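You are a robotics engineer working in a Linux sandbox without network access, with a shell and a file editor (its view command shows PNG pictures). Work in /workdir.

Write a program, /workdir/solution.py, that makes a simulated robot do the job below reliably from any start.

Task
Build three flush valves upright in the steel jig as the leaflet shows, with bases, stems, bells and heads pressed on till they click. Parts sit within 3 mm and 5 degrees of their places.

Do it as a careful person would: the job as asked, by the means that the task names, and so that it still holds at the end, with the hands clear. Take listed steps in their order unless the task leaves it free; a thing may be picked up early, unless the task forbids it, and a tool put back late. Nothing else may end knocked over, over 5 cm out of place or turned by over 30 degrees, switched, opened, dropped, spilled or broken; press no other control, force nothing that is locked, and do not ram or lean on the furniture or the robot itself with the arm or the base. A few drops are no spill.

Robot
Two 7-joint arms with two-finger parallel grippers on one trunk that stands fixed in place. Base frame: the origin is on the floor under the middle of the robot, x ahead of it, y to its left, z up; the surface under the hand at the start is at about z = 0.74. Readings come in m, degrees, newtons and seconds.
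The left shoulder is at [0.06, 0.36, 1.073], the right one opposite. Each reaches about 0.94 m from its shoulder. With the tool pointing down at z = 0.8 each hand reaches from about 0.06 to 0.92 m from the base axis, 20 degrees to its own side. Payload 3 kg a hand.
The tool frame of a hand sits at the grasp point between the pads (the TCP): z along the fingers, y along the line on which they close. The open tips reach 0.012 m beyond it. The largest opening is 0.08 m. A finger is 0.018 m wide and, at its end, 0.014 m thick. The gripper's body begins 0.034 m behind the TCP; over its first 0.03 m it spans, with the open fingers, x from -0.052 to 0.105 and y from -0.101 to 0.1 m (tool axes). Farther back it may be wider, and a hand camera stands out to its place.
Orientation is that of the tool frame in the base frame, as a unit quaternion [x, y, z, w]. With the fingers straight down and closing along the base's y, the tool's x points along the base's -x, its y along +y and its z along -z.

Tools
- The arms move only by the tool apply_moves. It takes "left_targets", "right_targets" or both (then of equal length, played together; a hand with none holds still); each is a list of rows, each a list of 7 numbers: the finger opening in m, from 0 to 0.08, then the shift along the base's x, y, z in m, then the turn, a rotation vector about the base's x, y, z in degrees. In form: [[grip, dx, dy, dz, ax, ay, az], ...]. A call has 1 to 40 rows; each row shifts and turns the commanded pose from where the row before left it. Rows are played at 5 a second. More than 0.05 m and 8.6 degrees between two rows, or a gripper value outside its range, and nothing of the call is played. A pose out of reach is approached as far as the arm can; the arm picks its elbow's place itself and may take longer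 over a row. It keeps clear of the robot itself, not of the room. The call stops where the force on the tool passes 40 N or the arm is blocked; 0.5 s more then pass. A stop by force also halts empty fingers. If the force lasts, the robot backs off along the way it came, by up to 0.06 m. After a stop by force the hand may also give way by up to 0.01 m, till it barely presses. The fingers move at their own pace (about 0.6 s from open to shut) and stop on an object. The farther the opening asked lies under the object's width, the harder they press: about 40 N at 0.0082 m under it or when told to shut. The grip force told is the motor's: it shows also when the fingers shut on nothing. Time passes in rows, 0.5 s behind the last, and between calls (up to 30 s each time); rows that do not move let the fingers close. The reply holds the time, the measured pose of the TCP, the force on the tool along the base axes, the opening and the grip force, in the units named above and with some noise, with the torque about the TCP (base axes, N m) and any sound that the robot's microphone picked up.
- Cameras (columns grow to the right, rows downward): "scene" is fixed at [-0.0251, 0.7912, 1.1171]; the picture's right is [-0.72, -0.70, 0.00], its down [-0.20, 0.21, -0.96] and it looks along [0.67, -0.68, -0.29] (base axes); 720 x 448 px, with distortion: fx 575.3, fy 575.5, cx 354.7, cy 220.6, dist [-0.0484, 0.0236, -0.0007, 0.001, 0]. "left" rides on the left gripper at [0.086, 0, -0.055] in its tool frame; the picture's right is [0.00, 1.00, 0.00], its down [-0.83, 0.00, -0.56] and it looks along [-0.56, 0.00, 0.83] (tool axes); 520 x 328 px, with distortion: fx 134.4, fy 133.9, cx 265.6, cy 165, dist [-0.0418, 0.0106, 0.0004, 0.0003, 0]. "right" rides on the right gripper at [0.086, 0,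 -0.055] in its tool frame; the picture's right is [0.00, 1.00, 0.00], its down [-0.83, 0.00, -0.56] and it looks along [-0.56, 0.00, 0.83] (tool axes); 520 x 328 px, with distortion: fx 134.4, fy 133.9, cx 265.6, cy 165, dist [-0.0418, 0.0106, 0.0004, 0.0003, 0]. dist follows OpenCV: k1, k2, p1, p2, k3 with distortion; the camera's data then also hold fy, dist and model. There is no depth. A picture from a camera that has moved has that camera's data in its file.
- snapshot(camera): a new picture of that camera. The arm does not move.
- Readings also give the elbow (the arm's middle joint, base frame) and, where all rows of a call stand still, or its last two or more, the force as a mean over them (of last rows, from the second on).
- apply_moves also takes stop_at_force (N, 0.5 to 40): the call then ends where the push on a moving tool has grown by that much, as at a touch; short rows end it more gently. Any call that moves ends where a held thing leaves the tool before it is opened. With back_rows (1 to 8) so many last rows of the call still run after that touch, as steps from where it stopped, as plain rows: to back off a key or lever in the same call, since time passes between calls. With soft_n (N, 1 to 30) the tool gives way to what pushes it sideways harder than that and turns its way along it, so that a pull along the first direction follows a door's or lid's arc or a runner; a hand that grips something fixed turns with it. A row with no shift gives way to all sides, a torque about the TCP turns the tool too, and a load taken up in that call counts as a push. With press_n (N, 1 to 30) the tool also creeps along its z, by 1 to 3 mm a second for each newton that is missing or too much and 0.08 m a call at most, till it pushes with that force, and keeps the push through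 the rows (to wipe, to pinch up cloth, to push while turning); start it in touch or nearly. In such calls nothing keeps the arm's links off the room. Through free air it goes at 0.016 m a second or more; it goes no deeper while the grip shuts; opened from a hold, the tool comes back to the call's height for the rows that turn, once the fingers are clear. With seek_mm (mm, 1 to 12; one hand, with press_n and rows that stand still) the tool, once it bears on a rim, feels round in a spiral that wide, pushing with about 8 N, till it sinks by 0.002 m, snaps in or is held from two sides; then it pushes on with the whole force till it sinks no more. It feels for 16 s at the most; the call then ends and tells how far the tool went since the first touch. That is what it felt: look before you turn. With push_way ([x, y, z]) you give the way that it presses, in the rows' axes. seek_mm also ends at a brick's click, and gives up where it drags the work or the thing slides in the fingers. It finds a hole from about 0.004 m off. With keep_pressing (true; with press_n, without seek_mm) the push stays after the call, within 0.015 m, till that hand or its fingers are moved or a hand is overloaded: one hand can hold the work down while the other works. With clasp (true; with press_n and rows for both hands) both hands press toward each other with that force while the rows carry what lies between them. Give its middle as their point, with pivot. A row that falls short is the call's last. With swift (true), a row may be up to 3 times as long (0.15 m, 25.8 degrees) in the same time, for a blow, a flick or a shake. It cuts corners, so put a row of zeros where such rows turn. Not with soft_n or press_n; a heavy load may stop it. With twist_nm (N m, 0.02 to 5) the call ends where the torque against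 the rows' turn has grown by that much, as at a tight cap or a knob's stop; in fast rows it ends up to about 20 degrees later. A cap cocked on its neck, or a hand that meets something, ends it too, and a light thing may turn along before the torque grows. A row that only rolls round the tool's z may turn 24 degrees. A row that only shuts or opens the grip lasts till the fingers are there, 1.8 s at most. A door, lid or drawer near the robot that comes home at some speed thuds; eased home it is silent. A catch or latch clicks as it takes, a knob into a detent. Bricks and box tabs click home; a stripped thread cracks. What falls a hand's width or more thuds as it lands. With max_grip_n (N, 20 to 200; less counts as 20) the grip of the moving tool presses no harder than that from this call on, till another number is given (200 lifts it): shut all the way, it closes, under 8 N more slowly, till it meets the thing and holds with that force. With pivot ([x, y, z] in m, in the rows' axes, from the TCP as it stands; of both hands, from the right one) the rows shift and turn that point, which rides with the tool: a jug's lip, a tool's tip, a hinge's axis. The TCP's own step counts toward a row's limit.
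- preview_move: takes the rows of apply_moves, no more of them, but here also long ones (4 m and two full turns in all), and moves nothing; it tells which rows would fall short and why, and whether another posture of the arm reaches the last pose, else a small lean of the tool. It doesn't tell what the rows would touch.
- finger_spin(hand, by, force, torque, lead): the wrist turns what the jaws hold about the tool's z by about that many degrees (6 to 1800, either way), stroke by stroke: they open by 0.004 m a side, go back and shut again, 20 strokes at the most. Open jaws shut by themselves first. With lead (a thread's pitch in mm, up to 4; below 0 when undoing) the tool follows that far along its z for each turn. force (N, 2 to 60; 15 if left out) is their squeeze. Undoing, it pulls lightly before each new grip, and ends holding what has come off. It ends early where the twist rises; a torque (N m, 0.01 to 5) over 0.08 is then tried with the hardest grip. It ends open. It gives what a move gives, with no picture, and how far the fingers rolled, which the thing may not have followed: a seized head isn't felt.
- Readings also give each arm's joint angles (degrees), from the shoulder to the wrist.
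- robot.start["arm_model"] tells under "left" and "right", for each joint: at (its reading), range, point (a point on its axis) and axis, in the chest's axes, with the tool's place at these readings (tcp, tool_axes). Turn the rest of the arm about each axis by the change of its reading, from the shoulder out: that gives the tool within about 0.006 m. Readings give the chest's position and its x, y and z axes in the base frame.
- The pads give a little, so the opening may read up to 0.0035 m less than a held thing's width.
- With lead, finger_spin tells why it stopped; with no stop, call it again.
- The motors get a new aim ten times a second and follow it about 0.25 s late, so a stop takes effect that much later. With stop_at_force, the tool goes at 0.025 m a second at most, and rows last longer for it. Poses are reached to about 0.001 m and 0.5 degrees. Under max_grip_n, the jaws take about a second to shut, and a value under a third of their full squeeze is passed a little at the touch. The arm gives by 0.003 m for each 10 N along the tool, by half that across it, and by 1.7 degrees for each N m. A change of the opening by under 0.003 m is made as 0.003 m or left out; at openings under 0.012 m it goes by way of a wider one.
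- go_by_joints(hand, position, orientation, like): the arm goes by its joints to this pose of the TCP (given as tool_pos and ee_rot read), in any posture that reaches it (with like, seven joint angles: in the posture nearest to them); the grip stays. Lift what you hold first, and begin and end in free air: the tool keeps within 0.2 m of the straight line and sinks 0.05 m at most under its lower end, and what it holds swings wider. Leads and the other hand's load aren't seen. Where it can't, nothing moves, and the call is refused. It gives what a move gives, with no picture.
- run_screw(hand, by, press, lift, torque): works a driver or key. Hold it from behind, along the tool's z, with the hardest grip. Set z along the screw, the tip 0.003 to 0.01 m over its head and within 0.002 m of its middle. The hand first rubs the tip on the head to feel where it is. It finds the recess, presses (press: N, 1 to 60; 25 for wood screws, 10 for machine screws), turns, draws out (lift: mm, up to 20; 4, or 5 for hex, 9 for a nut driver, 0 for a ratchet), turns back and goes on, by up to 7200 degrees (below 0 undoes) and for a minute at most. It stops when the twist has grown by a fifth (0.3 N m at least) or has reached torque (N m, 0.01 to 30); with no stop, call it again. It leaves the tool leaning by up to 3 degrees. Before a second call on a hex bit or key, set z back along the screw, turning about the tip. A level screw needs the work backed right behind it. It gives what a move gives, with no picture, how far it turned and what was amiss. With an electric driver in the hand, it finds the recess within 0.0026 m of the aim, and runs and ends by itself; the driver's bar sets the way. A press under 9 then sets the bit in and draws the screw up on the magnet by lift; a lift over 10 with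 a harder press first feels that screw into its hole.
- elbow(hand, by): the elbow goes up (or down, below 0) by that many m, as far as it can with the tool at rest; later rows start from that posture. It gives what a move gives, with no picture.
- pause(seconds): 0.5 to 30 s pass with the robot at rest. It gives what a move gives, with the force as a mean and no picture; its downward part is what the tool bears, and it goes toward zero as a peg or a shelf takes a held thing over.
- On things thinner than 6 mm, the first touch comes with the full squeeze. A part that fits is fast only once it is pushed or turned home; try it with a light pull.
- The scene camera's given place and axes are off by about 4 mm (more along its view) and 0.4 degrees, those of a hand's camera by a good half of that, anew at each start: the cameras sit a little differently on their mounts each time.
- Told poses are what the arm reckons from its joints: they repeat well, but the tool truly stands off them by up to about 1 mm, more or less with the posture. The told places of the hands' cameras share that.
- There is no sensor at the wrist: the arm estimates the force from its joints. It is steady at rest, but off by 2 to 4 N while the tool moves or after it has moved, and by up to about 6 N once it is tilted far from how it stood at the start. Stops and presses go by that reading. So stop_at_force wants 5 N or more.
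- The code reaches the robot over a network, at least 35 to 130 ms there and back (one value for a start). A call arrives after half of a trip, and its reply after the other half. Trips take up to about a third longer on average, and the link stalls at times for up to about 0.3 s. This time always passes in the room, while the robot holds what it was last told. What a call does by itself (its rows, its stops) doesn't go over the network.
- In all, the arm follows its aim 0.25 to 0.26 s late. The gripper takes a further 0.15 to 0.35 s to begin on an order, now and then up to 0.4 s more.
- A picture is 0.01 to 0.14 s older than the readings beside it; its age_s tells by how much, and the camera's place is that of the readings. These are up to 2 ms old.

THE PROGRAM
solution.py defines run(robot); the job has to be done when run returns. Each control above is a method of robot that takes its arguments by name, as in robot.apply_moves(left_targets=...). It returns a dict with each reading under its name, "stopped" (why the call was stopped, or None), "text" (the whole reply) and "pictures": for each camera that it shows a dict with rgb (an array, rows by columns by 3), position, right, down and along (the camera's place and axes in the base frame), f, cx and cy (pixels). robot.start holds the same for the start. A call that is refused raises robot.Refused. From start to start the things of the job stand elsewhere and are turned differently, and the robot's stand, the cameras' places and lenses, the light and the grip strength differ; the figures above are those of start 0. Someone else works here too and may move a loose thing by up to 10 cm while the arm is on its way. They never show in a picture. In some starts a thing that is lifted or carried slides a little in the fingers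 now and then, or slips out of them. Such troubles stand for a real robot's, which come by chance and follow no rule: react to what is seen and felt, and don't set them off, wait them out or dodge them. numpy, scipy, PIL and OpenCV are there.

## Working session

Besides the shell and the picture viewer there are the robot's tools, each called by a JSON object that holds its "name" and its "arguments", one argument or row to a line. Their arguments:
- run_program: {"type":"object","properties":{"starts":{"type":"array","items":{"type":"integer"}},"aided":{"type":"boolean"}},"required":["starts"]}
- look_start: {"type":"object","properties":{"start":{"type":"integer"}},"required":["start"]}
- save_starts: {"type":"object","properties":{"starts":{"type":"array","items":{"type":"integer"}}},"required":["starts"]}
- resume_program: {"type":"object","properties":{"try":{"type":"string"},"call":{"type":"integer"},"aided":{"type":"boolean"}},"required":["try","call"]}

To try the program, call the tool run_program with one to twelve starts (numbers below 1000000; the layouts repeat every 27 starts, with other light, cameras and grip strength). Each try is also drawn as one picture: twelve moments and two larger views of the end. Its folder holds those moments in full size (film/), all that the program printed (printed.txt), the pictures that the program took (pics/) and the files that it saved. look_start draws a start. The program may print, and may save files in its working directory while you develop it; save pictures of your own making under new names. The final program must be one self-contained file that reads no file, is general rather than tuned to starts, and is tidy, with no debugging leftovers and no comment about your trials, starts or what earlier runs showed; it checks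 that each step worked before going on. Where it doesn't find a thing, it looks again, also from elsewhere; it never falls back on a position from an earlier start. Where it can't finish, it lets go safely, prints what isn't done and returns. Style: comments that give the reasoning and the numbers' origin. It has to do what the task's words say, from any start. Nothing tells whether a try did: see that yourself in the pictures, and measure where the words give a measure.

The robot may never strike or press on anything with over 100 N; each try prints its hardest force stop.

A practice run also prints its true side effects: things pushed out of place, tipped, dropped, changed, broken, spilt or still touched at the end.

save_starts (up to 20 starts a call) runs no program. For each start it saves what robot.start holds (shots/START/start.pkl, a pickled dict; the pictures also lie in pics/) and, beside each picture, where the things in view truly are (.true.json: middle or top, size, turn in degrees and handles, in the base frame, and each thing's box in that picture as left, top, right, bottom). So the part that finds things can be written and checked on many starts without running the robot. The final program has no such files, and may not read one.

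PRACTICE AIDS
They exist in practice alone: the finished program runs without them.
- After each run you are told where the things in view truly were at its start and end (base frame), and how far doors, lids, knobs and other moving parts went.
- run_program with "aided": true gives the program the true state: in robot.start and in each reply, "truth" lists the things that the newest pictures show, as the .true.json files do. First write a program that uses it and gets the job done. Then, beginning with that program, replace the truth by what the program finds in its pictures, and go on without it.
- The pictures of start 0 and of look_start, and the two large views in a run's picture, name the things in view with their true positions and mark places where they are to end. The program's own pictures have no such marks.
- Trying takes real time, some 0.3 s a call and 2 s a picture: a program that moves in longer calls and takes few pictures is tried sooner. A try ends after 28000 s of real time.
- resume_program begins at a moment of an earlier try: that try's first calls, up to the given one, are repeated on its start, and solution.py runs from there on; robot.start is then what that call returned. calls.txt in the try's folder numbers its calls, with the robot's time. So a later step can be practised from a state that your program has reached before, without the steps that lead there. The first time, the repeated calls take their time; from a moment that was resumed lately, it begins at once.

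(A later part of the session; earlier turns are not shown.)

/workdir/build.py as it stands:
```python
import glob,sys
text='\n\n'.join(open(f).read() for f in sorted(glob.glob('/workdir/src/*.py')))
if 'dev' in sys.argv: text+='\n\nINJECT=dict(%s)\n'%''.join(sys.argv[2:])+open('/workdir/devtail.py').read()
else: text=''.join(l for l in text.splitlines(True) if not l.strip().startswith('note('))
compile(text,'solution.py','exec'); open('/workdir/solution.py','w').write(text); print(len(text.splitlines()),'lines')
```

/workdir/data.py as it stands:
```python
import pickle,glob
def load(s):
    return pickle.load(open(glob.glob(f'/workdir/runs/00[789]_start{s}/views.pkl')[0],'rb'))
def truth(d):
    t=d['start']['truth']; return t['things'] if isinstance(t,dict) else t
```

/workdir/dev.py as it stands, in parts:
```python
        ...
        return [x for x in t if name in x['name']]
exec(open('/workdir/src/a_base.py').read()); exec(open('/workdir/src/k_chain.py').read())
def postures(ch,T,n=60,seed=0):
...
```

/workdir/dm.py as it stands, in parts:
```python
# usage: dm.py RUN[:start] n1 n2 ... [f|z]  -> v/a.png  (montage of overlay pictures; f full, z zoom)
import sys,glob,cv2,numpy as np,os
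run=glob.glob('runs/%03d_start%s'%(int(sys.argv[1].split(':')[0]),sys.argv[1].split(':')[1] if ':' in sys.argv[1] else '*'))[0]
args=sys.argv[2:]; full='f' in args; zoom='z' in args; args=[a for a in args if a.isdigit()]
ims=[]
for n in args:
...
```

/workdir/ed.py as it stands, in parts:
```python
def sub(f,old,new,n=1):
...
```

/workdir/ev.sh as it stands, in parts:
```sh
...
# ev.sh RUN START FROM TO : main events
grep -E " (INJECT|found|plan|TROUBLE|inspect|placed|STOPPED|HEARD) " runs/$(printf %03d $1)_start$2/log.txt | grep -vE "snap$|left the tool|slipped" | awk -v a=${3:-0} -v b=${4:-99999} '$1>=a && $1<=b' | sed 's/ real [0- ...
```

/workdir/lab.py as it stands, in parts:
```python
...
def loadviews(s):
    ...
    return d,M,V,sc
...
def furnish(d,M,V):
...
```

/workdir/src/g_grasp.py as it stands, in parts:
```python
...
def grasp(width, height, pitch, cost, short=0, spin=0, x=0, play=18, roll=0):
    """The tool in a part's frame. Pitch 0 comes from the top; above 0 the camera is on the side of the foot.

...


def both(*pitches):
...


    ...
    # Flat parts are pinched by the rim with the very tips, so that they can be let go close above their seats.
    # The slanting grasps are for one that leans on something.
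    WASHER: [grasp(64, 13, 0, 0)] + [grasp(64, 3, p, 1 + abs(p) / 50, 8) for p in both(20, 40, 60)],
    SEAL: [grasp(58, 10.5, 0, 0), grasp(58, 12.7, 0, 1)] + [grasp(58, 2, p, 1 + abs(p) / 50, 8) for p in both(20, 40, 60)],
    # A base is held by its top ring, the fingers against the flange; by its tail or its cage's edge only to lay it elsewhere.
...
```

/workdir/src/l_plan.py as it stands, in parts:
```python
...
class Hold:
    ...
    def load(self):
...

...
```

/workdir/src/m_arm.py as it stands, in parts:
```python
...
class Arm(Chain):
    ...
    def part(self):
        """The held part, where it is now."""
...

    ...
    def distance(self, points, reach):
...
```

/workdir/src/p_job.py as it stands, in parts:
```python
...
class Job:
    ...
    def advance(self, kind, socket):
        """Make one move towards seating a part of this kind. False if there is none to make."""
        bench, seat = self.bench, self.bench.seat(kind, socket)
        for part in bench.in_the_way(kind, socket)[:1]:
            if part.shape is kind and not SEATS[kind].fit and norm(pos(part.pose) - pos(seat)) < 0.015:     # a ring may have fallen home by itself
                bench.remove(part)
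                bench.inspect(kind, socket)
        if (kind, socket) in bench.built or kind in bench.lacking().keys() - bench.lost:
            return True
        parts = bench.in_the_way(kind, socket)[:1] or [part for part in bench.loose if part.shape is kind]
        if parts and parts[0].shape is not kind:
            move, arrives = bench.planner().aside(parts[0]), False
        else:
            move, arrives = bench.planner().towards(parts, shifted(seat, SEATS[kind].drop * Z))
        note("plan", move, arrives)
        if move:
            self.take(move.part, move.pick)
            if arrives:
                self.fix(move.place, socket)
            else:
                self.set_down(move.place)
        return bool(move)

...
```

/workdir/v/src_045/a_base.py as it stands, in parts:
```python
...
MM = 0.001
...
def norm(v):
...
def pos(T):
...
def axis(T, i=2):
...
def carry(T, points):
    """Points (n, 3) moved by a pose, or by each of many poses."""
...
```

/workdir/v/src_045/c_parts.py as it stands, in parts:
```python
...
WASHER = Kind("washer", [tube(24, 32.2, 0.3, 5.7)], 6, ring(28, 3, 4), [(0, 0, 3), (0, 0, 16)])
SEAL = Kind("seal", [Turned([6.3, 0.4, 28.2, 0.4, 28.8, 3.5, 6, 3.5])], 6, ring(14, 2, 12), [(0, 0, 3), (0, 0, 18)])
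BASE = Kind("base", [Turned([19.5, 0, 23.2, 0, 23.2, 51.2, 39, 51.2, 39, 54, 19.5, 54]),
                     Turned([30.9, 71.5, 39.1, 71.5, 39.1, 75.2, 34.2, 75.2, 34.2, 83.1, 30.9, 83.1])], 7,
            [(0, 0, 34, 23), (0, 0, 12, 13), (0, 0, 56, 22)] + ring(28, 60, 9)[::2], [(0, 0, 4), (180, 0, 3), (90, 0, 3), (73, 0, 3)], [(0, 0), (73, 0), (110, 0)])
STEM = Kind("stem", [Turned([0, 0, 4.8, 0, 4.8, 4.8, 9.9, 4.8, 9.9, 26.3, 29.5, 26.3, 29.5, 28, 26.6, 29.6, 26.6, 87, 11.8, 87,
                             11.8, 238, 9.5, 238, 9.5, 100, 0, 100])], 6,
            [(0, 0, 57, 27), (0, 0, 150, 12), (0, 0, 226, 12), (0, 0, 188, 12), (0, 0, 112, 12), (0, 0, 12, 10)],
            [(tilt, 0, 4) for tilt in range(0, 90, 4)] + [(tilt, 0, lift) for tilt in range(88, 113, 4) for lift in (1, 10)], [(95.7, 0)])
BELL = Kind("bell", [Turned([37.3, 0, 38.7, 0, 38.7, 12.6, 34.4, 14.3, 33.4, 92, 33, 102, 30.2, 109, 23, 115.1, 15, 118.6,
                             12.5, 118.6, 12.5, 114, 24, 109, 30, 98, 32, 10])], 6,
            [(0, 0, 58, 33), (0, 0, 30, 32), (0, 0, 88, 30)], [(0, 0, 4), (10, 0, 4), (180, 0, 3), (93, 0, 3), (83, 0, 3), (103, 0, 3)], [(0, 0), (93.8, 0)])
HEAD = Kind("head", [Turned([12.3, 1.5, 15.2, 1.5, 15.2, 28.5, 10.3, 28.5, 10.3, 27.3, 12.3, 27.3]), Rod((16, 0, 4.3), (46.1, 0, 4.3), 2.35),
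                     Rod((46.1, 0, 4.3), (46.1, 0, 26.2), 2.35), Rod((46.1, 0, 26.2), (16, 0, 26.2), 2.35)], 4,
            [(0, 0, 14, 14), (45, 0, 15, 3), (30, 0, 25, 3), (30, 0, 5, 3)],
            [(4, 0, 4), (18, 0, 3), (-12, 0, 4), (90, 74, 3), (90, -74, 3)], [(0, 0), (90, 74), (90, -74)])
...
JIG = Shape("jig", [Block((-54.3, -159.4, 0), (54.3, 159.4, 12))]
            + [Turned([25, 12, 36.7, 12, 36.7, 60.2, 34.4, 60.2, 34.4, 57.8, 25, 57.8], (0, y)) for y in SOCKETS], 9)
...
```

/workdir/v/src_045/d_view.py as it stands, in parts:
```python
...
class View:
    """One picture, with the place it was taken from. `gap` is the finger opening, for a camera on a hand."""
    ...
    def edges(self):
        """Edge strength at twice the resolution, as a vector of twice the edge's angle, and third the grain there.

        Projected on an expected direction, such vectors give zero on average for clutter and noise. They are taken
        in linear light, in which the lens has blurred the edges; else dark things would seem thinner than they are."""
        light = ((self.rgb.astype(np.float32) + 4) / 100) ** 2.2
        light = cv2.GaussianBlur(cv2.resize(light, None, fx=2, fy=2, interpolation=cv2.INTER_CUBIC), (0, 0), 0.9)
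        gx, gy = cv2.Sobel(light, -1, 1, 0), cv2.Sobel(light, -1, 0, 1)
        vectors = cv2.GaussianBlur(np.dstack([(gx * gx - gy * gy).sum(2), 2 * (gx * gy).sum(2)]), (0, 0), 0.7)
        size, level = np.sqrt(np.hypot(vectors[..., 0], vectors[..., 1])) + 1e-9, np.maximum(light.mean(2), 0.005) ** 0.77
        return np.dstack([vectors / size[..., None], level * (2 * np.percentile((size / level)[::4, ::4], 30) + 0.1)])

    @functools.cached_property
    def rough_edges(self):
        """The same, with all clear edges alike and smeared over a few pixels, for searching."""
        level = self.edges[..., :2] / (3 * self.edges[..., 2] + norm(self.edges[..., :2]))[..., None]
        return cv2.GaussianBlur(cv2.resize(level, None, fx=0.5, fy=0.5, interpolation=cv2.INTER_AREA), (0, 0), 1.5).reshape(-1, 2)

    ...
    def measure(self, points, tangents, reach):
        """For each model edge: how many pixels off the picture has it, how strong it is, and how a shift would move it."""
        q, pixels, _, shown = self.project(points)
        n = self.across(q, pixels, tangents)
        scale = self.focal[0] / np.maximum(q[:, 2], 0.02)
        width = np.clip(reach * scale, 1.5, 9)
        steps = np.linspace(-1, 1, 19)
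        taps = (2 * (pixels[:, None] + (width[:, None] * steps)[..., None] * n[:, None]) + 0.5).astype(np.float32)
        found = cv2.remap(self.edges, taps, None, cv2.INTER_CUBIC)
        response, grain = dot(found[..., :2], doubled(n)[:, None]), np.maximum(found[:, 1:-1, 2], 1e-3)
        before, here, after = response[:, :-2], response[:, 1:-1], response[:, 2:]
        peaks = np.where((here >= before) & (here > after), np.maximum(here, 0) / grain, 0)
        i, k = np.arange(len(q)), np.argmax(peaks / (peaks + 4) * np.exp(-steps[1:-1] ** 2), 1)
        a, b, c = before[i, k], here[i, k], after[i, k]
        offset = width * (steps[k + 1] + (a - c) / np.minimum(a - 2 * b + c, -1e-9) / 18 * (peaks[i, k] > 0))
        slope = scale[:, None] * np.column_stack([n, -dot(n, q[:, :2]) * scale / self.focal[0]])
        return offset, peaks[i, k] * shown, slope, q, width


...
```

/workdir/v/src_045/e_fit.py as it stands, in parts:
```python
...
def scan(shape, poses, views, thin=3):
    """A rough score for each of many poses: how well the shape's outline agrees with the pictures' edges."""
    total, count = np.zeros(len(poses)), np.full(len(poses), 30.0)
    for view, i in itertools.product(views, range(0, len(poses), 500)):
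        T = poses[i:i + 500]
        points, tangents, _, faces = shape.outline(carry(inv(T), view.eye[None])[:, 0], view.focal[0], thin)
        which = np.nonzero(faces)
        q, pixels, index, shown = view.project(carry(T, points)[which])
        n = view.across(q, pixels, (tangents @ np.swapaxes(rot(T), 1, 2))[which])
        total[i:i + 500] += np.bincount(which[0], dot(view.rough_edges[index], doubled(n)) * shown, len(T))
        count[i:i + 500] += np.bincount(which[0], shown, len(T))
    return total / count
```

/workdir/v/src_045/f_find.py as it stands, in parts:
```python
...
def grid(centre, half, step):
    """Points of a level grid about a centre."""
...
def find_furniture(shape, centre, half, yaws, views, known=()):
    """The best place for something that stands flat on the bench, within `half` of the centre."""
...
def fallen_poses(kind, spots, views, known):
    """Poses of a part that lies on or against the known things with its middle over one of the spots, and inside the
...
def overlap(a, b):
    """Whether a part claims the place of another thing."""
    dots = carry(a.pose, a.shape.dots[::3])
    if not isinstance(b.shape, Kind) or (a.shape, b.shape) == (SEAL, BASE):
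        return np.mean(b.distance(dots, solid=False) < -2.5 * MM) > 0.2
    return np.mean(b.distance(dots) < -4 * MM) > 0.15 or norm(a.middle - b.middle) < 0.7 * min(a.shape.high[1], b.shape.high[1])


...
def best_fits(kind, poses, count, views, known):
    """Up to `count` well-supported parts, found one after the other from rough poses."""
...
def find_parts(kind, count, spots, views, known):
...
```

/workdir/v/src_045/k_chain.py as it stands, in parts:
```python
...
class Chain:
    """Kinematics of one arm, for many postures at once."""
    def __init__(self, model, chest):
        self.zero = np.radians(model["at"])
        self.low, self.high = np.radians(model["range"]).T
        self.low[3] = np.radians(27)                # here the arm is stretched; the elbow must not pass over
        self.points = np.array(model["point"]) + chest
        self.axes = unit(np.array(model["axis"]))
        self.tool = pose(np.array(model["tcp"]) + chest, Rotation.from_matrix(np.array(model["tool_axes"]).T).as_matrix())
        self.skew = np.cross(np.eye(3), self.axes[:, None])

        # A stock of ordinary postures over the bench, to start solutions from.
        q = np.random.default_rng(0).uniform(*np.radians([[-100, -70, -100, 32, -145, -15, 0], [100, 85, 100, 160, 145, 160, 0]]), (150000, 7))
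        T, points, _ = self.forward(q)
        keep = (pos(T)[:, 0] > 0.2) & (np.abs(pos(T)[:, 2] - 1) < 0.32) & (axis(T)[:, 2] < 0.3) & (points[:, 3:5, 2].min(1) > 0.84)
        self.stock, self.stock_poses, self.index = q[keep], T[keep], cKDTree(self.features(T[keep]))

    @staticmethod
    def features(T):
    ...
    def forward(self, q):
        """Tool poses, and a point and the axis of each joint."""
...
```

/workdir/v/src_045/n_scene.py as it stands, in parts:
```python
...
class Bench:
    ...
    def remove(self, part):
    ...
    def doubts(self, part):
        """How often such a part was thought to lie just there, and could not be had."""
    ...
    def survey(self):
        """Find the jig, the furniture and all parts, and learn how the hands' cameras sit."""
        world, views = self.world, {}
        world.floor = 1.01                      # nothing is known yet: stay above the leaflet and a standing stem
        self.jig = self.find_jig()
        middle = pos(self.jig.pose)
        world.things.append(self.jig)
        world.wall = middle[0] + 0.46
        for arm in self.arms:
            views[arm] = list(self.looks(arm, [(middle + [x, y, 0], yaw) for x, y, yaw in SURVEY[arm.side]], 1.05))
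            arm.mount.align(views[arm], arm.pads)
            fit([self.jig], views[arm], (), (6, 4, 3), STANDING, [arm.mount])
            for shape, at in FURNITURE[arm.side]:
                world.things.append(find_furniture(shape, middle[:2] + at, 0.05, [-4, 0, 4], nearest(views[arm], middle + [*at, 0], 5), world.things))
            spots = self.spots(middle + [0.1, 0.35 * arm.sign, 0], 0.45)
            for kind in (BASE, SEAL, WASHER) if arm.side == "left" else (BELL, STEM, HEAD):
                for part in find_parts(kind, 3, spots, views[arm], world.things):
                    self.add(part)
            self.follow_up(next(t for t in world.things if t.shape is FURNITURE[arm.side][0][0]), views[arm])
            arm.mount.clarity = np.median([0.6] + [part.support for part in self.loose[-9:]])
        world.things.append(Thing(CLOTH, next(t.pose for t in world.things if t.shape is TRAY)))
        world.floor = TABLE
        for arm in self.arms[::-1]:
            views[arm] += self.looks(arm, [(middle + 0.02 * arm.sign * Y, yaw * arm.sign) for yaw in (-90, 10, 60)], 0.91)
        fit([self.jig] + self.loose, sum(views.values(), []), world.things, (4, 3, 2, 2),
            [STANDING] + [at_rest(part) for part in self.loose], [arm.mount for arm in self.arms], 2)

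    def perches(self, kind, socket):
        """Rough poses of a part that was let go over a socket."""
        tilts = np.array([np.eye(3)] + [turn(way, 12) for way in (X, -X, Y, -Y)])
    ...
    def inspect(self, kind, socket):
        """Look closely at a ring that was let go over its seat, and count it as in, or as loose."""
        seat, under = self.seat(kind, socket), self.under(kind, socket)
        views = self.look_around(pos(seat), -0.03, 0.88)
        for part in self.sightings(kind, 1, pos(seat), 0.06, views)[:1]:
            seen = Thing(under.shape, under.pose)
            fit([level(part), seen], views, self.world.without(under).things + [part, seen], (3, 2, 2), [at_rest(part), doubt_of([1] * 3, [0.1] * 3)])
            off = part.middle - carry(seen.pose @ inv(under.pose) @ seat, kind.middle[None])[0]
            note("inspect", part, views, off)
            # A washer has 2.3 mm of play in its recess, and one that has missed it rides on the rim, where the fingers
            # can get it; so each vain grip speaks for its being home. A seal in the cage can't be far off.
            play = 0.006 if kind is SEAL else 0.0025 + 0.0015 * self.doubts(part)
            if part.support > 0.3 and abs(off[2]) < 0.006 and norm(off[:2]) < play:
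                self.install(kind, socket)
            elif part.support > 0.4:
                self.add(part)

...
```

```bash
cd /workdir; export OMP_NUM_THREADS=1 OPENBLAS_NUM_THREADS=1; sed -n '60,200p' lab.py | cut -c1-220; python t47.py 47 189 plan0539.pkl stem; cat > t51.py <<'E'
from lab import *
import resource,tracemalloc
def mem(tag):
    print(tag,'now %d peak %d rss %d'%(*[x/1e6 for x in tracemalloc.get_traced_memory()],resource.getrusage(0).ru_maxrss/1024),flush=True); tracemalloc.reset_peak()
tracemalloc.start(); mem('import')
st=pickle.load(open('shots/0/start.pkl','rb')); c=Chain(st['arm_model']['left'],np.array(st['chest position'])); mem('chain')
d,M,V,sc=loadviews(5); mem('views %d'%len(V))
first=[View(d['start']['pictures'][h],M[h],.08) for h in('left','right')]+[sc]
j0=find_furniture(JIG,(.64,-.04),.2,[0],first); mem('jig')
J,K,R,L=furnish(d,M,V); mem('furnish')
for side,views,kinds in(('l',L,(BASE,SEAL,WASHER)),('r',R[:11],(BELL,STEM,HEAD))):
    sp=grid(J+[.1,.35 if side=='l' else -.35,0],.45,.007); x,y,_=(sp-J).T; sp=sp[(x>-.24)&(x<.46)&(abs(y)<.8)]
    for kind in kinds:
        f=find_parts(kind,3,sp,views,K); K+=f; mem(kind.name)
sp=grid(J+[.1,-.2,0],.25,.007)
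for kind in (STEM,HEAD,WASHER):
    P=fallen_poses(kind,sp,R[:6],K); mem('fallen %s %d'%(kind.name,len(P)))
    best_fits(kind,P,1,R[:6],K); mem('fits')
E
python t51.py
```

```text
    for r in (.8,.89): cv2.polylines(im,[px(np.c_[.06+r*np.cos(a),-.36+r*np.sin(a)])],False,(0,120,0))
    for p,c in extra:
        for u in px(p): cv2.circle(im,tuple(u),0,c)
    cv2.putText(im,label,(2,14),0,.5,(0,255,0)); return im
# ---- loader for the run pickles
SHAPES.update(robot=BODY,cloth=CLOTH)
def _view(v,mounts):
    key=v['error'].tobytes()
    if key not in mounts:
        m=Mount(1.5,.2); m.error=m.expected=v['error']; m.bench=[v['bench']]; mounts[key]=m
    w=View.__new__(View); w.mount=mounts[key]; w.told,w.focal,w.centre,w.dist=v['told'],v['focal'],v['centre'],v['dist']
    w.rgb=cv2.imdecode(v['png'],1); w.open=np.unpackbits(v['open'])[:w.rgb.shape[0]*w.rgb.shape[1]].reshape(w.rgb.shape[:2])
    w.hue=np.log(cv2.GaussianBlur(w.rgb.astype(np.float32),(0,0),.8)+4)@np.float32([.95,-.63,-.32]); return w
def loadstate(run,start,n):
    f='/workdir/runs/%03d_start%d/'%(run,start)+(n if isinstance(n,str) else 's%03d.pkl'%n)
    d=pickle.load(open(f,'rb')); mounts={}
    s=SimpleNamespace(**d); TH=lambda l:[Thing(SHAPES[n],T) for n,T in l]
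    s.world,s.things=TH(d['world']),TH(d['things']); s.views=[_view(v,mounts) for v in d['views']]
    s.loose=[t for t in s.world if any(n==t.shape.name and np.allclose(T,t.pose) for n,T in d['loose'])]
    if s.things:
        p=s.things[0]; s.known=[t for t in s.world if not(t.shape is p.shape and norm(t.middle-p.middle)<.02)]
        s.holder=next((a for a in s.arms.values() if a['held']),None)
        if s.holder: s.known.append(Thing(hand_shape(s.holder['gap']),s.holder['pose']))
    return s
def terr(s,t):
    c=[x for x in s.truth if t.shape.name in x['name']]
    if not c: return np.full(3,np.nan)
    x=min(c,key=lambda x:norm(t.middle-x['centre'])); return (t.middle-x['centre'])*1e3 if norm(t.middle-x['centre'])<.1 else np.full(3,np.nan)
class FakeRobot:
    class Refused(Exception): pass
    def __init__(s,start): s.start=pickle.load(open('/workdir/shots/%d/start.pkl'%(start%27),'rb'))
def loadbench(s,start):
    b=Bench(FakeRobot(start)); b.world.things=s.world; b.loose=s.loose; b.jig=next(t for t in s.world if t.shape is JIG); b.world.wall=b.jig.pose[0,3]+.46
    for a in b.arms:
        d=s.arms[a.side]; a.q,a.pose,a.gap=d['q'],d['pose'],d['gap']
        if d['held']: a.held=SimpleNamespace(shape=SHAPES[d['held'][0]],pose=d['held'][1],width=a.gap,opening=.08,firm=True)
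        a.body=np.vstack([a.links(a.q[None])[0],moved(a.pose,a.load())])
    return b
def note(*a): pass
[ 341.6263 -182.1445   26.9403] [ 0.9679 -0.2266 -0.109 ]
  left 0 0
  right 0 0
  aside None 0 s
import now 0 peak 0 rss 134
chain now 10 peak 153 rss 279
views 31 now 56 peak 63 rss 279
jig now 95 peak 188 rss 307
furnish now 359 peak 407 rss 523
base now 364 peak 405 rss 524
seal now 364 peak 380 rss 524
washer now 364 peak 424 rss 538
bell now 390 peak 445 rss 556
stem now 390 peak 508 rss 628
head now 390 peak 450 rss 628
fallen stem 22404 now 393 peak 441 rss 628
fits now 393 peak 453 rss 628
fallen head 84031 now 401 peak 495 rss 634
fits now 401 peak 461 rss 634
fallen washer 41753 now 395 peak 417 rss 634
fits now 395 peak 456 rss 634
```

```bash
cd /workdir; export OMP_NUM_THREADS=1 OPENBLAS_NUM_THREADS=1; python t27.py 5 22 > v/t27_before.txt; python - <<'E'
from ed import sub
sub('n_scene.py','''            # A washer has 2.3 mm of play in its recess, and one that has missed it rides on the rim, where the fingers
            # can get it; so each vain grip speaks for its being home. A seal in the cage can't be far off.
            play = 0.006 if kind is SEAL else 0.0025 + 0.0015 * self.doubts(part)
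            if part.support > 0.3 and abs(off[2]) < 0.006 and norm(off[:2]) < play:
''','''            # A washer has 2.3 mm of play in its recess. A seal stays level on top of the cage only 11 mm or more off its
            # middle; else it is inside, at whatever height it shows. A ring that has missed its seat lies where the
            # fingers can get it, so each vain grip speaks for its being home.
            play = (0.008 if kind is SEAL else 0.0025) + 0.0015 * self.doubts(part)
            down = abs(axis(part.pose)[2]) > 0.96 if kind is SEAL else abs(off[2]) < 0.006
            if part.support > 0.3 and down and norm(off[:2]) < play:
''')
sub('p_job.py','''norm(pos(part.pose) - pos(seat)) < 0.015:''','''norm((part.middle - pos(seat))[:2]) < 0.012:''')
sub('f_find.py','''    return np.mean(b.distance(dots) < -4 * MM) > 0.15 or norm''','''    if a.shape is b.shape and np.mean(b.distance(carry(a.pose, a.shape.core[:, :3])) < -4 * MM) > 0.5:
        return True
    return np.mean(b.distance(dots) < -4 * MM) > 0.15 or norm''')
sub('d_view.py','''        return np.dstack([vectors / size[..., None], level * (2 * np.percentile((size / level)[::4, ::4], 30) + 0.1)])
''','''        grain = level * (2 * np.percentile((size / level)[::4, ::4], 30) + 0.1)
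        return np.clip(1000 * np.dstack([vectors / size[..., None], grain]), -32000, 32000).astype(np.int16)      # to save memory
''')
sub('d_view.py','''        level = self.edges[..., :2] / (3 * self.edges[..., 2] + norm(self.edges[..., :2]))[..., None]
''','''        edges = self.edges.astype(np.float32)
        level = edges[..., :2] / (3 * edges[..., 2] + norm(edges[..., :2]))[..., None]
''')
sub('d_view.py','''np.maximum(found[:, 1:-1, 2], 1e-3)''','''np.maximum(found[:, 1:-1, 2], 1)''')
sub('e_fit.py','''    for view, i in itertools.product(views, range(0, len(poses), 500)):
        T = poses[i:i + 500]
''','''    batch = 30000 * thin // (len(shape.edges) + len(shape.flanks))
    for view, i in itertools.product(views, range(0, len(poses), batch)):
        T = poses[i:i + batch]
''')
sub('e_fit.py','total[i:i + 500]','total[i:i + batch]'); sub('e_fit.py','count[i:i + 500]','count[i:i + batch]')
sub('k_chain.py','''        q = np.random.default_rng(0).uniform(*np.radians([[-100, -70, -100, 32, -145, -15, 0], [100, 85, 100, 160, 145, 160, 0]]), (150000, 7))
        T, points, _ = self.forward(q)
        keep = (pos(T)[:, 0] > 0.2) & (np.abs(pos(T)[:, 2] - 1) < 0.32) & (axis(T)[:, 2] < 0.3) & (points[:, 3:5, 2].min(1) > 0.84)
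        self.stock, self.stock_poses, self.index = q[keep], T[keep], cKDTree(self.features(T[keep]))
''','''        bounds = np.radians([[-100, -70, -100, 32, -145, -15, 0], [100, 85, 100, 160, 145, 160, 0]])
        self.stock = np.vstack([q[self.ordinary(q)] for q in np.random.default_rng(0).uniform(*bounds, (15, 10000, 7))])
        self.stock_poses = self.forward(self.stock)[0]
        self.index = cKDTree(self.features(self.stock_poses))

    def ordinary(self, q):
        T, points, _ = self.forward(q)
        return (pos(T)[:, 0] > 0.2) & (np.abs(pos(T)[:, 2] - 1) < 0.32) & (axis(T)[:, 2] < 0.3) & (points[:, 3:5, 2].min(1) > 0.84)
''')
E
python t27.py 5 22 | cat v/t27_before.txt -; python t51.py
```

```text
5 jig0 0.53/2 F 0.68 0.43 0.55 0.71 0.37 | bas 3 0.68 sea 3 0.90 was 3 0.70 bel 3 0.72 ste 3 0.51 hea 3 0.73 36s
22 jig0 0.39/4 F 0.67 0.41 0.53 0.65 0.38 | bas 3 0.68 sea 3 0.79 was 3 0.63 bel 3 0.78 ste 3 0.60 hea 3 0.77 37s
5 jig0 0.53/2 F 0.68 0.43 0.55 0.71 0.37 | bas 3 0.68 sea 3 0.90 was 3 0.70 bel 3 0.72 ste 3 0.51 hea 3 0.73 36s
22 jig0 0.39/4 F 0.67 0.41 0.53 0.65 0.38 | bas 3 0.68 sea 3 0.79 was 3 0.63 bel 3 0.78 ste 3 0.60 hea 3 0.76 33s
import now 0 peak 0 rss 134
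chain now 10 peak 37 rss 154
views 31 now 56 peak 63 rss 173
jig now 79 peak 176 rss 306
furnish now 224 peak 278 rss 409
base now 229 peak 270 rss 410
seal now 229 peak 246 rss 410
washer now 229 peak 289 rss 415
bell now 247 peak 302 rss 424
stem now 247 peak 365 rss 496
head now 247 peak 308 rss 496
fallen stem 22414 now 250 peak 298 rss 496
fits now 250 peak 310 rss 496
fallen head 84043 now 258 peak 352 rss 517
fits now 258 peak 318 rss 517
fallen washer 41745 now 253 peak 274 rss 517
fits now 253 peak 313 rss 517
```

```bash
cd /workdir; awk '$1>=125 && $1<=330' runs/047_start190/log.txt | grep -vE " (above|touch|sight|furniture) " | sed 's/  */ /g;s/ real [0-9]* s//' | cut -c1-130 | head -34; echo; awk '$1>=600 && $1<=1420' runs/046_start164/log.txt | grep -E " (plan|found|review|trouble|check|grip) " | sed 's/  */ /g;s/ real [0-9]* s//' | cut -c1-120
```

```text
137 seen #1 washer sup 0.55 0.55/50 [-0.1 0. -0. 0. -0. -0. ] err[ 0.2 0.8 -0.1]/0 
139 seen #2 washer sup 0.64 0.61/57 [-0.3 0.1 -0. 0. -0. -0. ] err[-0. 0.8 -0.1]/0 
146 grip gap 62.8 11.2 [ 0.3 -0.3 0.9 -0.1 -0.2 -0.2] [0.3 1.2 0.1]
149 held #3 washer sup 0.76/66 [-0.7 -0.6 0.3 0.2 0.1 0. ] err[-0.8 1.3 -0.8]/0 L 
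152 STOPPED go_by_joints stopped (right hand): the held thing left the tool; the commanded pose is now the measured one
152 trouble TROUBLE the washer slipped out of the fingers call 100 [584.1 -79.1 839.9]
183 review #4 [584.1 -79.1] need 0.55 wa0.85 wa0.85 wa0.49
183 found washer sup 0.85/321 [560.1 20.2 778.1] tilt 51 err[0.1 0.2 0.1]/50
183 plan ----- washer left h13 p0 cost 0.7 [467.1 280.6 759.3] call 122
200 seen #5 washer sup 0.58 0.58/51 [ 0.4 0.1 -0. 0. -0. -0. ] err[0.5 0.7 0.3]/0 
203 seen #6 washer sup 0.65 0.60/58 [ 0.6 0. -0.1 0. -0. -0. ] err[0.7 0.6 0.2]/0 
210 grip gap 63.4 11.3 [ 0.7 0.1 -1. -0.5 0.3 -0.3] [-1.4 1. -0.3]
213 held #7 washer sup 0.68/66 [ 0.2 1. -0.3 -0.2 0.4 -0. ] err[ 0.8 -0.5 0.3]/0 L 
220 held #8 washer sup 0.72/66 [ 0. 0.1 0.2 -0. 0.1 -0. ] err[ 0.5 -0.3 0.7]/1 
223 held #9 washer sup 0.64/67 [-0.7 0.3 0.6 -0. -0.4 0. ] err[ 0.9 -0.5 0.4]/1 L 
247 inspect #10 washer sup 0.73/98 [ 0.3 0.4 -0.3] tilt 0.0 err[ 0.6 -0.1 -0.3]/0
247 plan ----- washer left h12 p0 cost 1.0 [467.2 377. 759.4] call 168
259 seen #11 washer sup 0.56 0.56/51 [ 0.4 0.7 -0.1 0. -0. -0. ] err[0.6 0.7 0.4]/0 
262 seen #12 washer sup 0.65 0.62/57 [ 0.7 0.6 -0.1 0. -0. -0. ] err[0.9 0.6 0.3]/0 
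269 grip gap 62.8 11.0 [ 0.2 0.7 -0. 0.2 -0.2 -0.1] [-1.3 2.1 1.3]
272 held #13 washer sup 0.71/66 [-0.4 1.1 0. -0.4 0.2 0. ] err[1. 0.2 0.1]/0 L 
280 held #14 washer sup 0.72/66 [-0.3 0.5 0.2 -0. -0.1 0. ] err[ 0.7 -0.1 -0.4]/0 L 
283 held #15 washer sup 0.72/66 [ 0. 0. -0. 0. -0.1 0. ] err[1.2 0.2 0.4]/1 
297 inspect #16 washer sup 0.66/102 [-0.7 0.5 -0.4] tilt 0.0 err[ 0.7 -0.5 -0.4]/0
297 plan ----- washer left h9 p40 cost 2.6 [560.1 20.2 778.1] call 209
304 seen #17 washer sup 0.67 0.66/66 [ 1. -0.2 -0. -1.4 -2. -3. ] err[1.9 0.1 0.1]/51 L *0.44@2
307 seen #18 washer sup 0.71 0.65/61 [ 1.1 -0.5 0. -1.8 -2.2 -3.4] err[ 2. -0.2 0.1]/51 L *0.48@3
309 seen #19 washer sup 0.75 0.73/50 [ 1. -0.5 0.1 -1.9 -2.2 -3.6] err[ 1.9 -0.2 0.2]/51 L *0.49@3
316 grip gap 61.2 1.4 [-0.1 0.3 0.4 0.2 0.1 -0.3] [0.1 0.5 0.8]
322 held #20 washer sup 0.20/21 [-1.8 0. -2.2 -0.1 -1.5 0.1] err[-5.2 1.3 83.1]/51 L *0.13@3 0.17@2 0.17@2 
327 held #21 washer sup 0.40/37 [10.6 -0. 10.3 0.1 6.5 0.1] err[27.5 53.1 62. ]/51 L *0.07@15 

609 plan ----- seal left h10 p0 cost 0.4 [519.7 326.8 759.5] call 379
632 grip gap 56.6 8.7 [ 0.6 -0.2 0. 0.2 -0.3 -0.4] [-1.4 0. 0.1]
665 plan ----- stem right h213 p0 cost 0.9 [ 631. -410.3 866.2] call 416
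698 grip gap 23.7 31.1 [ 0.2 -0.3 0.4 0.1 0.2 0.4] [-1.6 2. 1.2]
753 plan ----- stem right h58 p-75 cost 1.3 [ 653.8 -547.8 765.2] call 458
778 grip gap 52.9 30.4 [-0.1 -0.2 -0.2 0.2 0. 0. ] [-0.1 1.7 3.8]
841 plan none
874 review #64 [ 774. -186.6] need 0.50 st0.52 st0.52 st0.51 st0.21
919 review #65 [790.4 -90.2] need 0.50 st0.36 st0.36 st0.31
964 review #66 [ 790.4 -390.2] need 0.50 st0.50 st0.50 st0.50
1014 review #67 [490.4 -90.2] need 0.50 st0.44 st0.32 st0.22
1053 review #68 [ 490.4 -390.2] need 0.50 st0.40 st0.35 st0.35 st0.29
1103 review #69 [790.4 209.8] need 0.56 st0.41 st0.38 st0.36
1148 review #70 [490.4 209.8] need 0.56 st0.43 st0.34 st0.37
1189 review #71 [ 790.4 -690.2] need 0.50 st0.33 st0.33 st0.33
1251 review #72 [ 490.4 -690.2] need 0.50 
1310 review #73 [790.4 509.8] need 0.56 st0.30
1345 review #74 [490.4 509.8] need 0.56 
1345 found stem sup 0.48/694 [ 715. -358.4 762.9] tilt 95 err[ 1. -0.4 -1.1]/96
1345 plan ----- stem right h102 p-89 cost 1.2 [ 715. -358.4 762.9] call 728
1375 grip gap 22.8 31.4 [-0.4 -0.1 -0.1 0. 0.2 -0.4] [-0.4 0. 3.7]
1377 trouble TROUBLE the stem slipped out of the fingers call 745 [ 719. -374.9 789.1]
1413 review #78 [ 719. -374.9] need 0.50 st0.57 st0.57 st0.57 st0.24
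1413 found stem sup 0.57/747 [ 686.9 -362.7 764.2] tilt 94 err[ 0.9 -0.7 -0.8]/94
1413 plan ----- stem right h101 p-89 cost 1.1 [ 686.9 -362.7 764.2] call 766
```

```bash
cd /workdir; grep -h " survey " runs/04[567]*/log.txt | cut -c1-100;  awk '$1>=327 && $1<=470' runs/047_start190/log.txt | grep -vE " (above|touch|sight|furniture) " | sed 's/  */ /g;s/ real [0-9]* s//' | cut -c1-130 | head -22; python dm.py 47:190 19 20 21 f
```

```text
136 survey [] 18 jig [639.8  11.2] [ 0.2 -0.3 -0.5 -0.1 -0.2 -0.2] [-0.3 -0.   0.6 -0.2  0.3  0.1]
130 survey [('base', 0.3), ('stem', 0.18)] 18 jig [690.  10.] [-0.4 -0.2 -0.1 -0.1  0.1 -0.1] [-0.1 
127 survey [] 18 jig [540.3 -39.9] [ 0.  -0.1  0.2 -0.1 -0.  -0.1] [ 0.3 -0.1  0.3 -0.1 -0.   0.1]
129 survey [] 18 jig [ 740.7 -139.2] [ 0.1 -0.2  0.4 -0.2 -0.   0. ] [ 0.1  0.   0.9 -0.2  0.   0. ]
142 survey [('stem', 0.31)] 18 jig [540.4 -90.2] [-0.1  0.2  0.3  0.  -0.   0. ] [ 0.4 -0.1  0.2 -0.
117 survey [] 18 jig [540.1 -89.1] [-0.  -0.4 -0.4 -0.1  0.1 -0. ] [0.1 0.1 0.  0.1 0.  0. ]
116 survey [] 18 jig [ 640.5 -140.1] [ 0.4 -0.1  0.  -0.1 -0.2 -0. ] [-0.1 -0.4  0.  -0.2  0.1  0. ]
155 survey [('stem', 0.43)] 18 jig [539.5  10.1] [ 0.1 -0.  -0.1 -0.  -0.  -0.1] [ 0.1 -0.3 -0.2 -0.
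121 survey [] 18 jig [589.7  10.4] [ 0.1 -0.   0.1 -0.1  0.   0.1] [ 0.3  0.1  0.4 -0.1 -0.   0.1]
121 survey [] 18 jig [590.4 -39.8] [-0.2  0.   0.2 -0.   0.1 -0. ] [ 0.4 -0.1  0.3 -0.1 -0.   0.1]
121 survey [('stem', 0.47)] 18 jig [589.1 -90.8] [-0.3  0.3 -0.3  0.2  0.1 -0.2] [ 0.4 -0.1 -0.3 -0.
127 survey [('stem', 0.45)] 18 jig [689.3  10. ] [ 0.5 -0.1 -0.5  0.1 -0.3 -0.2] [-0.3 -0.3 -0.1 -0.
133 survey [('stem', 0.47)] 18 jig [689.7  10.6] [ 0.2 -0.1 -0.4  0.  -0.   0. ] [ 0.1 -0.1  0.  -0.
126 survey [] 18 jig [690.6 -40.3] [ 0.2 -0.   0.3 -0.1 -0.2 -0.1] [-0.8  0.1  0.1  0.   0.5 -0.2]
327 held #21 washer sup 0.40/37 [10.6 -0. 10.3 0.1 6.5 0.1] err[27.5 53.1 62. ]/51 L *0.07@15 
334 held #22 washer sup 0.46/62 [15.8 0. 11.4 0. -1.3 -0. ] err[25.5 56.4 42. ]/51 L *0.32@19 0.43@2 
334 trouble TROUBLE the washer is not in the fingers call 239 [589.3 75.6 858.1]
366 review #23 [589.3 75.6] need 0.54 wa0.85 wa0.85 wa0.59
366 found washer sup 0.85/299 [565.8 16.2 777.6] tilt 51 err[ 0.8 -0.8 -1.4]/51
366 plan ----- washer left h9 p39 cost 2.5 [565.8 16.2 777.6] call 262
377 seen #24 washer sup 0.67 0.67/58 [ 0.6 -0.1 0. -0.1 0. -0. ] err[ 1.3 -0.9 -1.4]/51 
379 seen #25 washer sup 0.75 0.71/58 [ 0.7 -0.1 0. -0.2 0. -0. ] err[ 1.5 -0.9 -1.4]/51 
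382 seen #26 washer sup 0.76 0.65/47 [ 0.7 -0.1 0. -0.3 0. -0. ] err[ 1.5 -0.9 -1.3]/51 
388 grip gap 60.8 0.6 [ 0. 0.1 -0.1 -0.1 0.3 0.2] [-0.8 1.5 1.4]
393 held #27 washer sup 0.56/22 [ 0. 0. -0.1 -0. 0.2 0. ] err[-0.7 -1.6 -1.2]/52 
398 held #28 washer sup 0.57/23 [ 0.2 0. 0. 0. 0.5 -0. ] err[-1.3 -0.2 0.4]/1 
402 held #29 washer sup 0.62/24 [ 3.9 -0. 5.7 0. -2.8 -0. ] err[-2.2 -1. -6.4]/0 L *0.52@7 
402 trouble TROUBLE the washer is not in the fingers call 289 [595.3 72. 818.6]
433 review #30 [595.3 72. ] need 0.54 wa0.78 wa0.78 wa0.78 wa0.46
433 found washer sup 0.78/272 [591.5 70.2 800.1] tilt 0 err[ 0.5 -0.8 -0.9]/0
446 inspect #31 washer sup 0.70/103 [ 0.4 0.2 -0.3] tilt 0.0 err[ 0.1 -0.8 -0.8]/0
446 plan ----- base left h88 p0 cost 0.4 [675.3 377.1 788.5] call 318
453 seen #32 base sup 0.72 0.72/132 [ 0.2 0.3 -0.1 0. -0. -0. ] err[0.5 0.4 1.4]/0 
456 seen #33 base sup 0.74 0.70/132 [ 0.2 0.5 -0.2 0. -0. -0. ] err[0.5 0.6 1.2]/0 
465 grip gap 66.4 30.1 [-0.1 0. -0.2 0. 0. -0. ] [-1.2 1.3 1.3]
468 held #34 base sup 0.61/116 [-1.3 0.1 0.7 0.3 -0.1 0. ] err[ 1.2 0.3 -0.8]/1 L 
```

View /workdir/v/a.png

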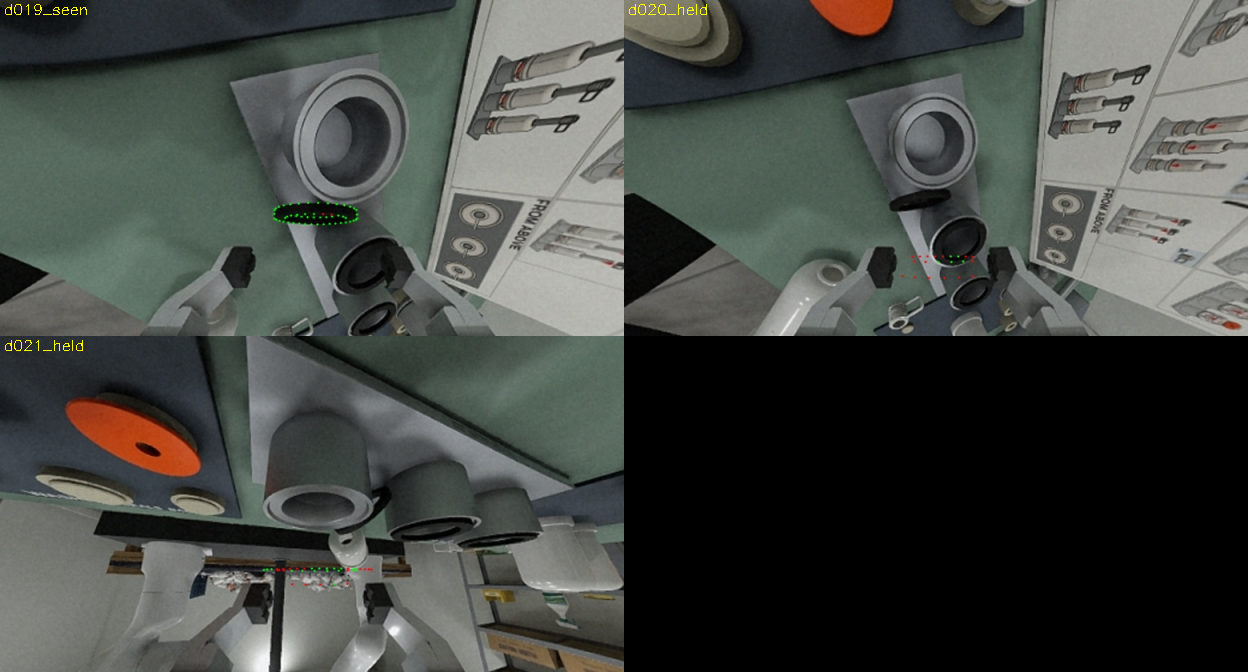

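```bash
cd /workdir; export OMP_NUM_THREADS=1; python - <<'E'
from ed import sub
sub('g_grasp.py','''    # The slanting grasps are for one that leans on something.
    WASHER: [grasp(64, 13, 0, 0)] + [grasp(64, 3, p, 1 + abs(p) / 50, 8) for p in both(20, 40, 60)],
''','''    # The slanting grasps are for one that leans on something; those above 0 show it to the camera nearly edge-on.
    WASHER: [grasp(64, 13, 0, 0)] + [grasp(64, 3, p, 1 + abs(p) / 50 + 3 * (p > 0), 8) for p in both(20, 40, 60)],
''')
sub('g_grasp.py','[grasp(58, 2, p, 1 + abs(p) / 50, 8)','[grasp(58, 2, p, 1 + abs(p) / 50 + 3 * (p > 0), 8)')
sub('n_scene.py','''[arm.mount for arm in self.arms], 2)
''','''[arm.mount for arm in self.arms], 2)
        for part in [part for part in self.loose if part.support < 0.37]:        # false or moved: it is to be sought from nearer
            self.remove(part)
''')
E
python build.py dev; python names.py; (while sleep 20; do echo $(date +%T) $(free -m | awk '/Mem/{print $3}') $(ps -eo rss,args | grep -c '[s]olution\|[r]unner') $(ps -eo rss --sort=-rss | sed -n 2,4p | awk '{printf "%d ",$1/1024}'); done > v/mem.txt 2>&1 &) ; sleep 1; echo ok
```

```text
2290 lines
undefined set()
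unused {'face'}
ok
```

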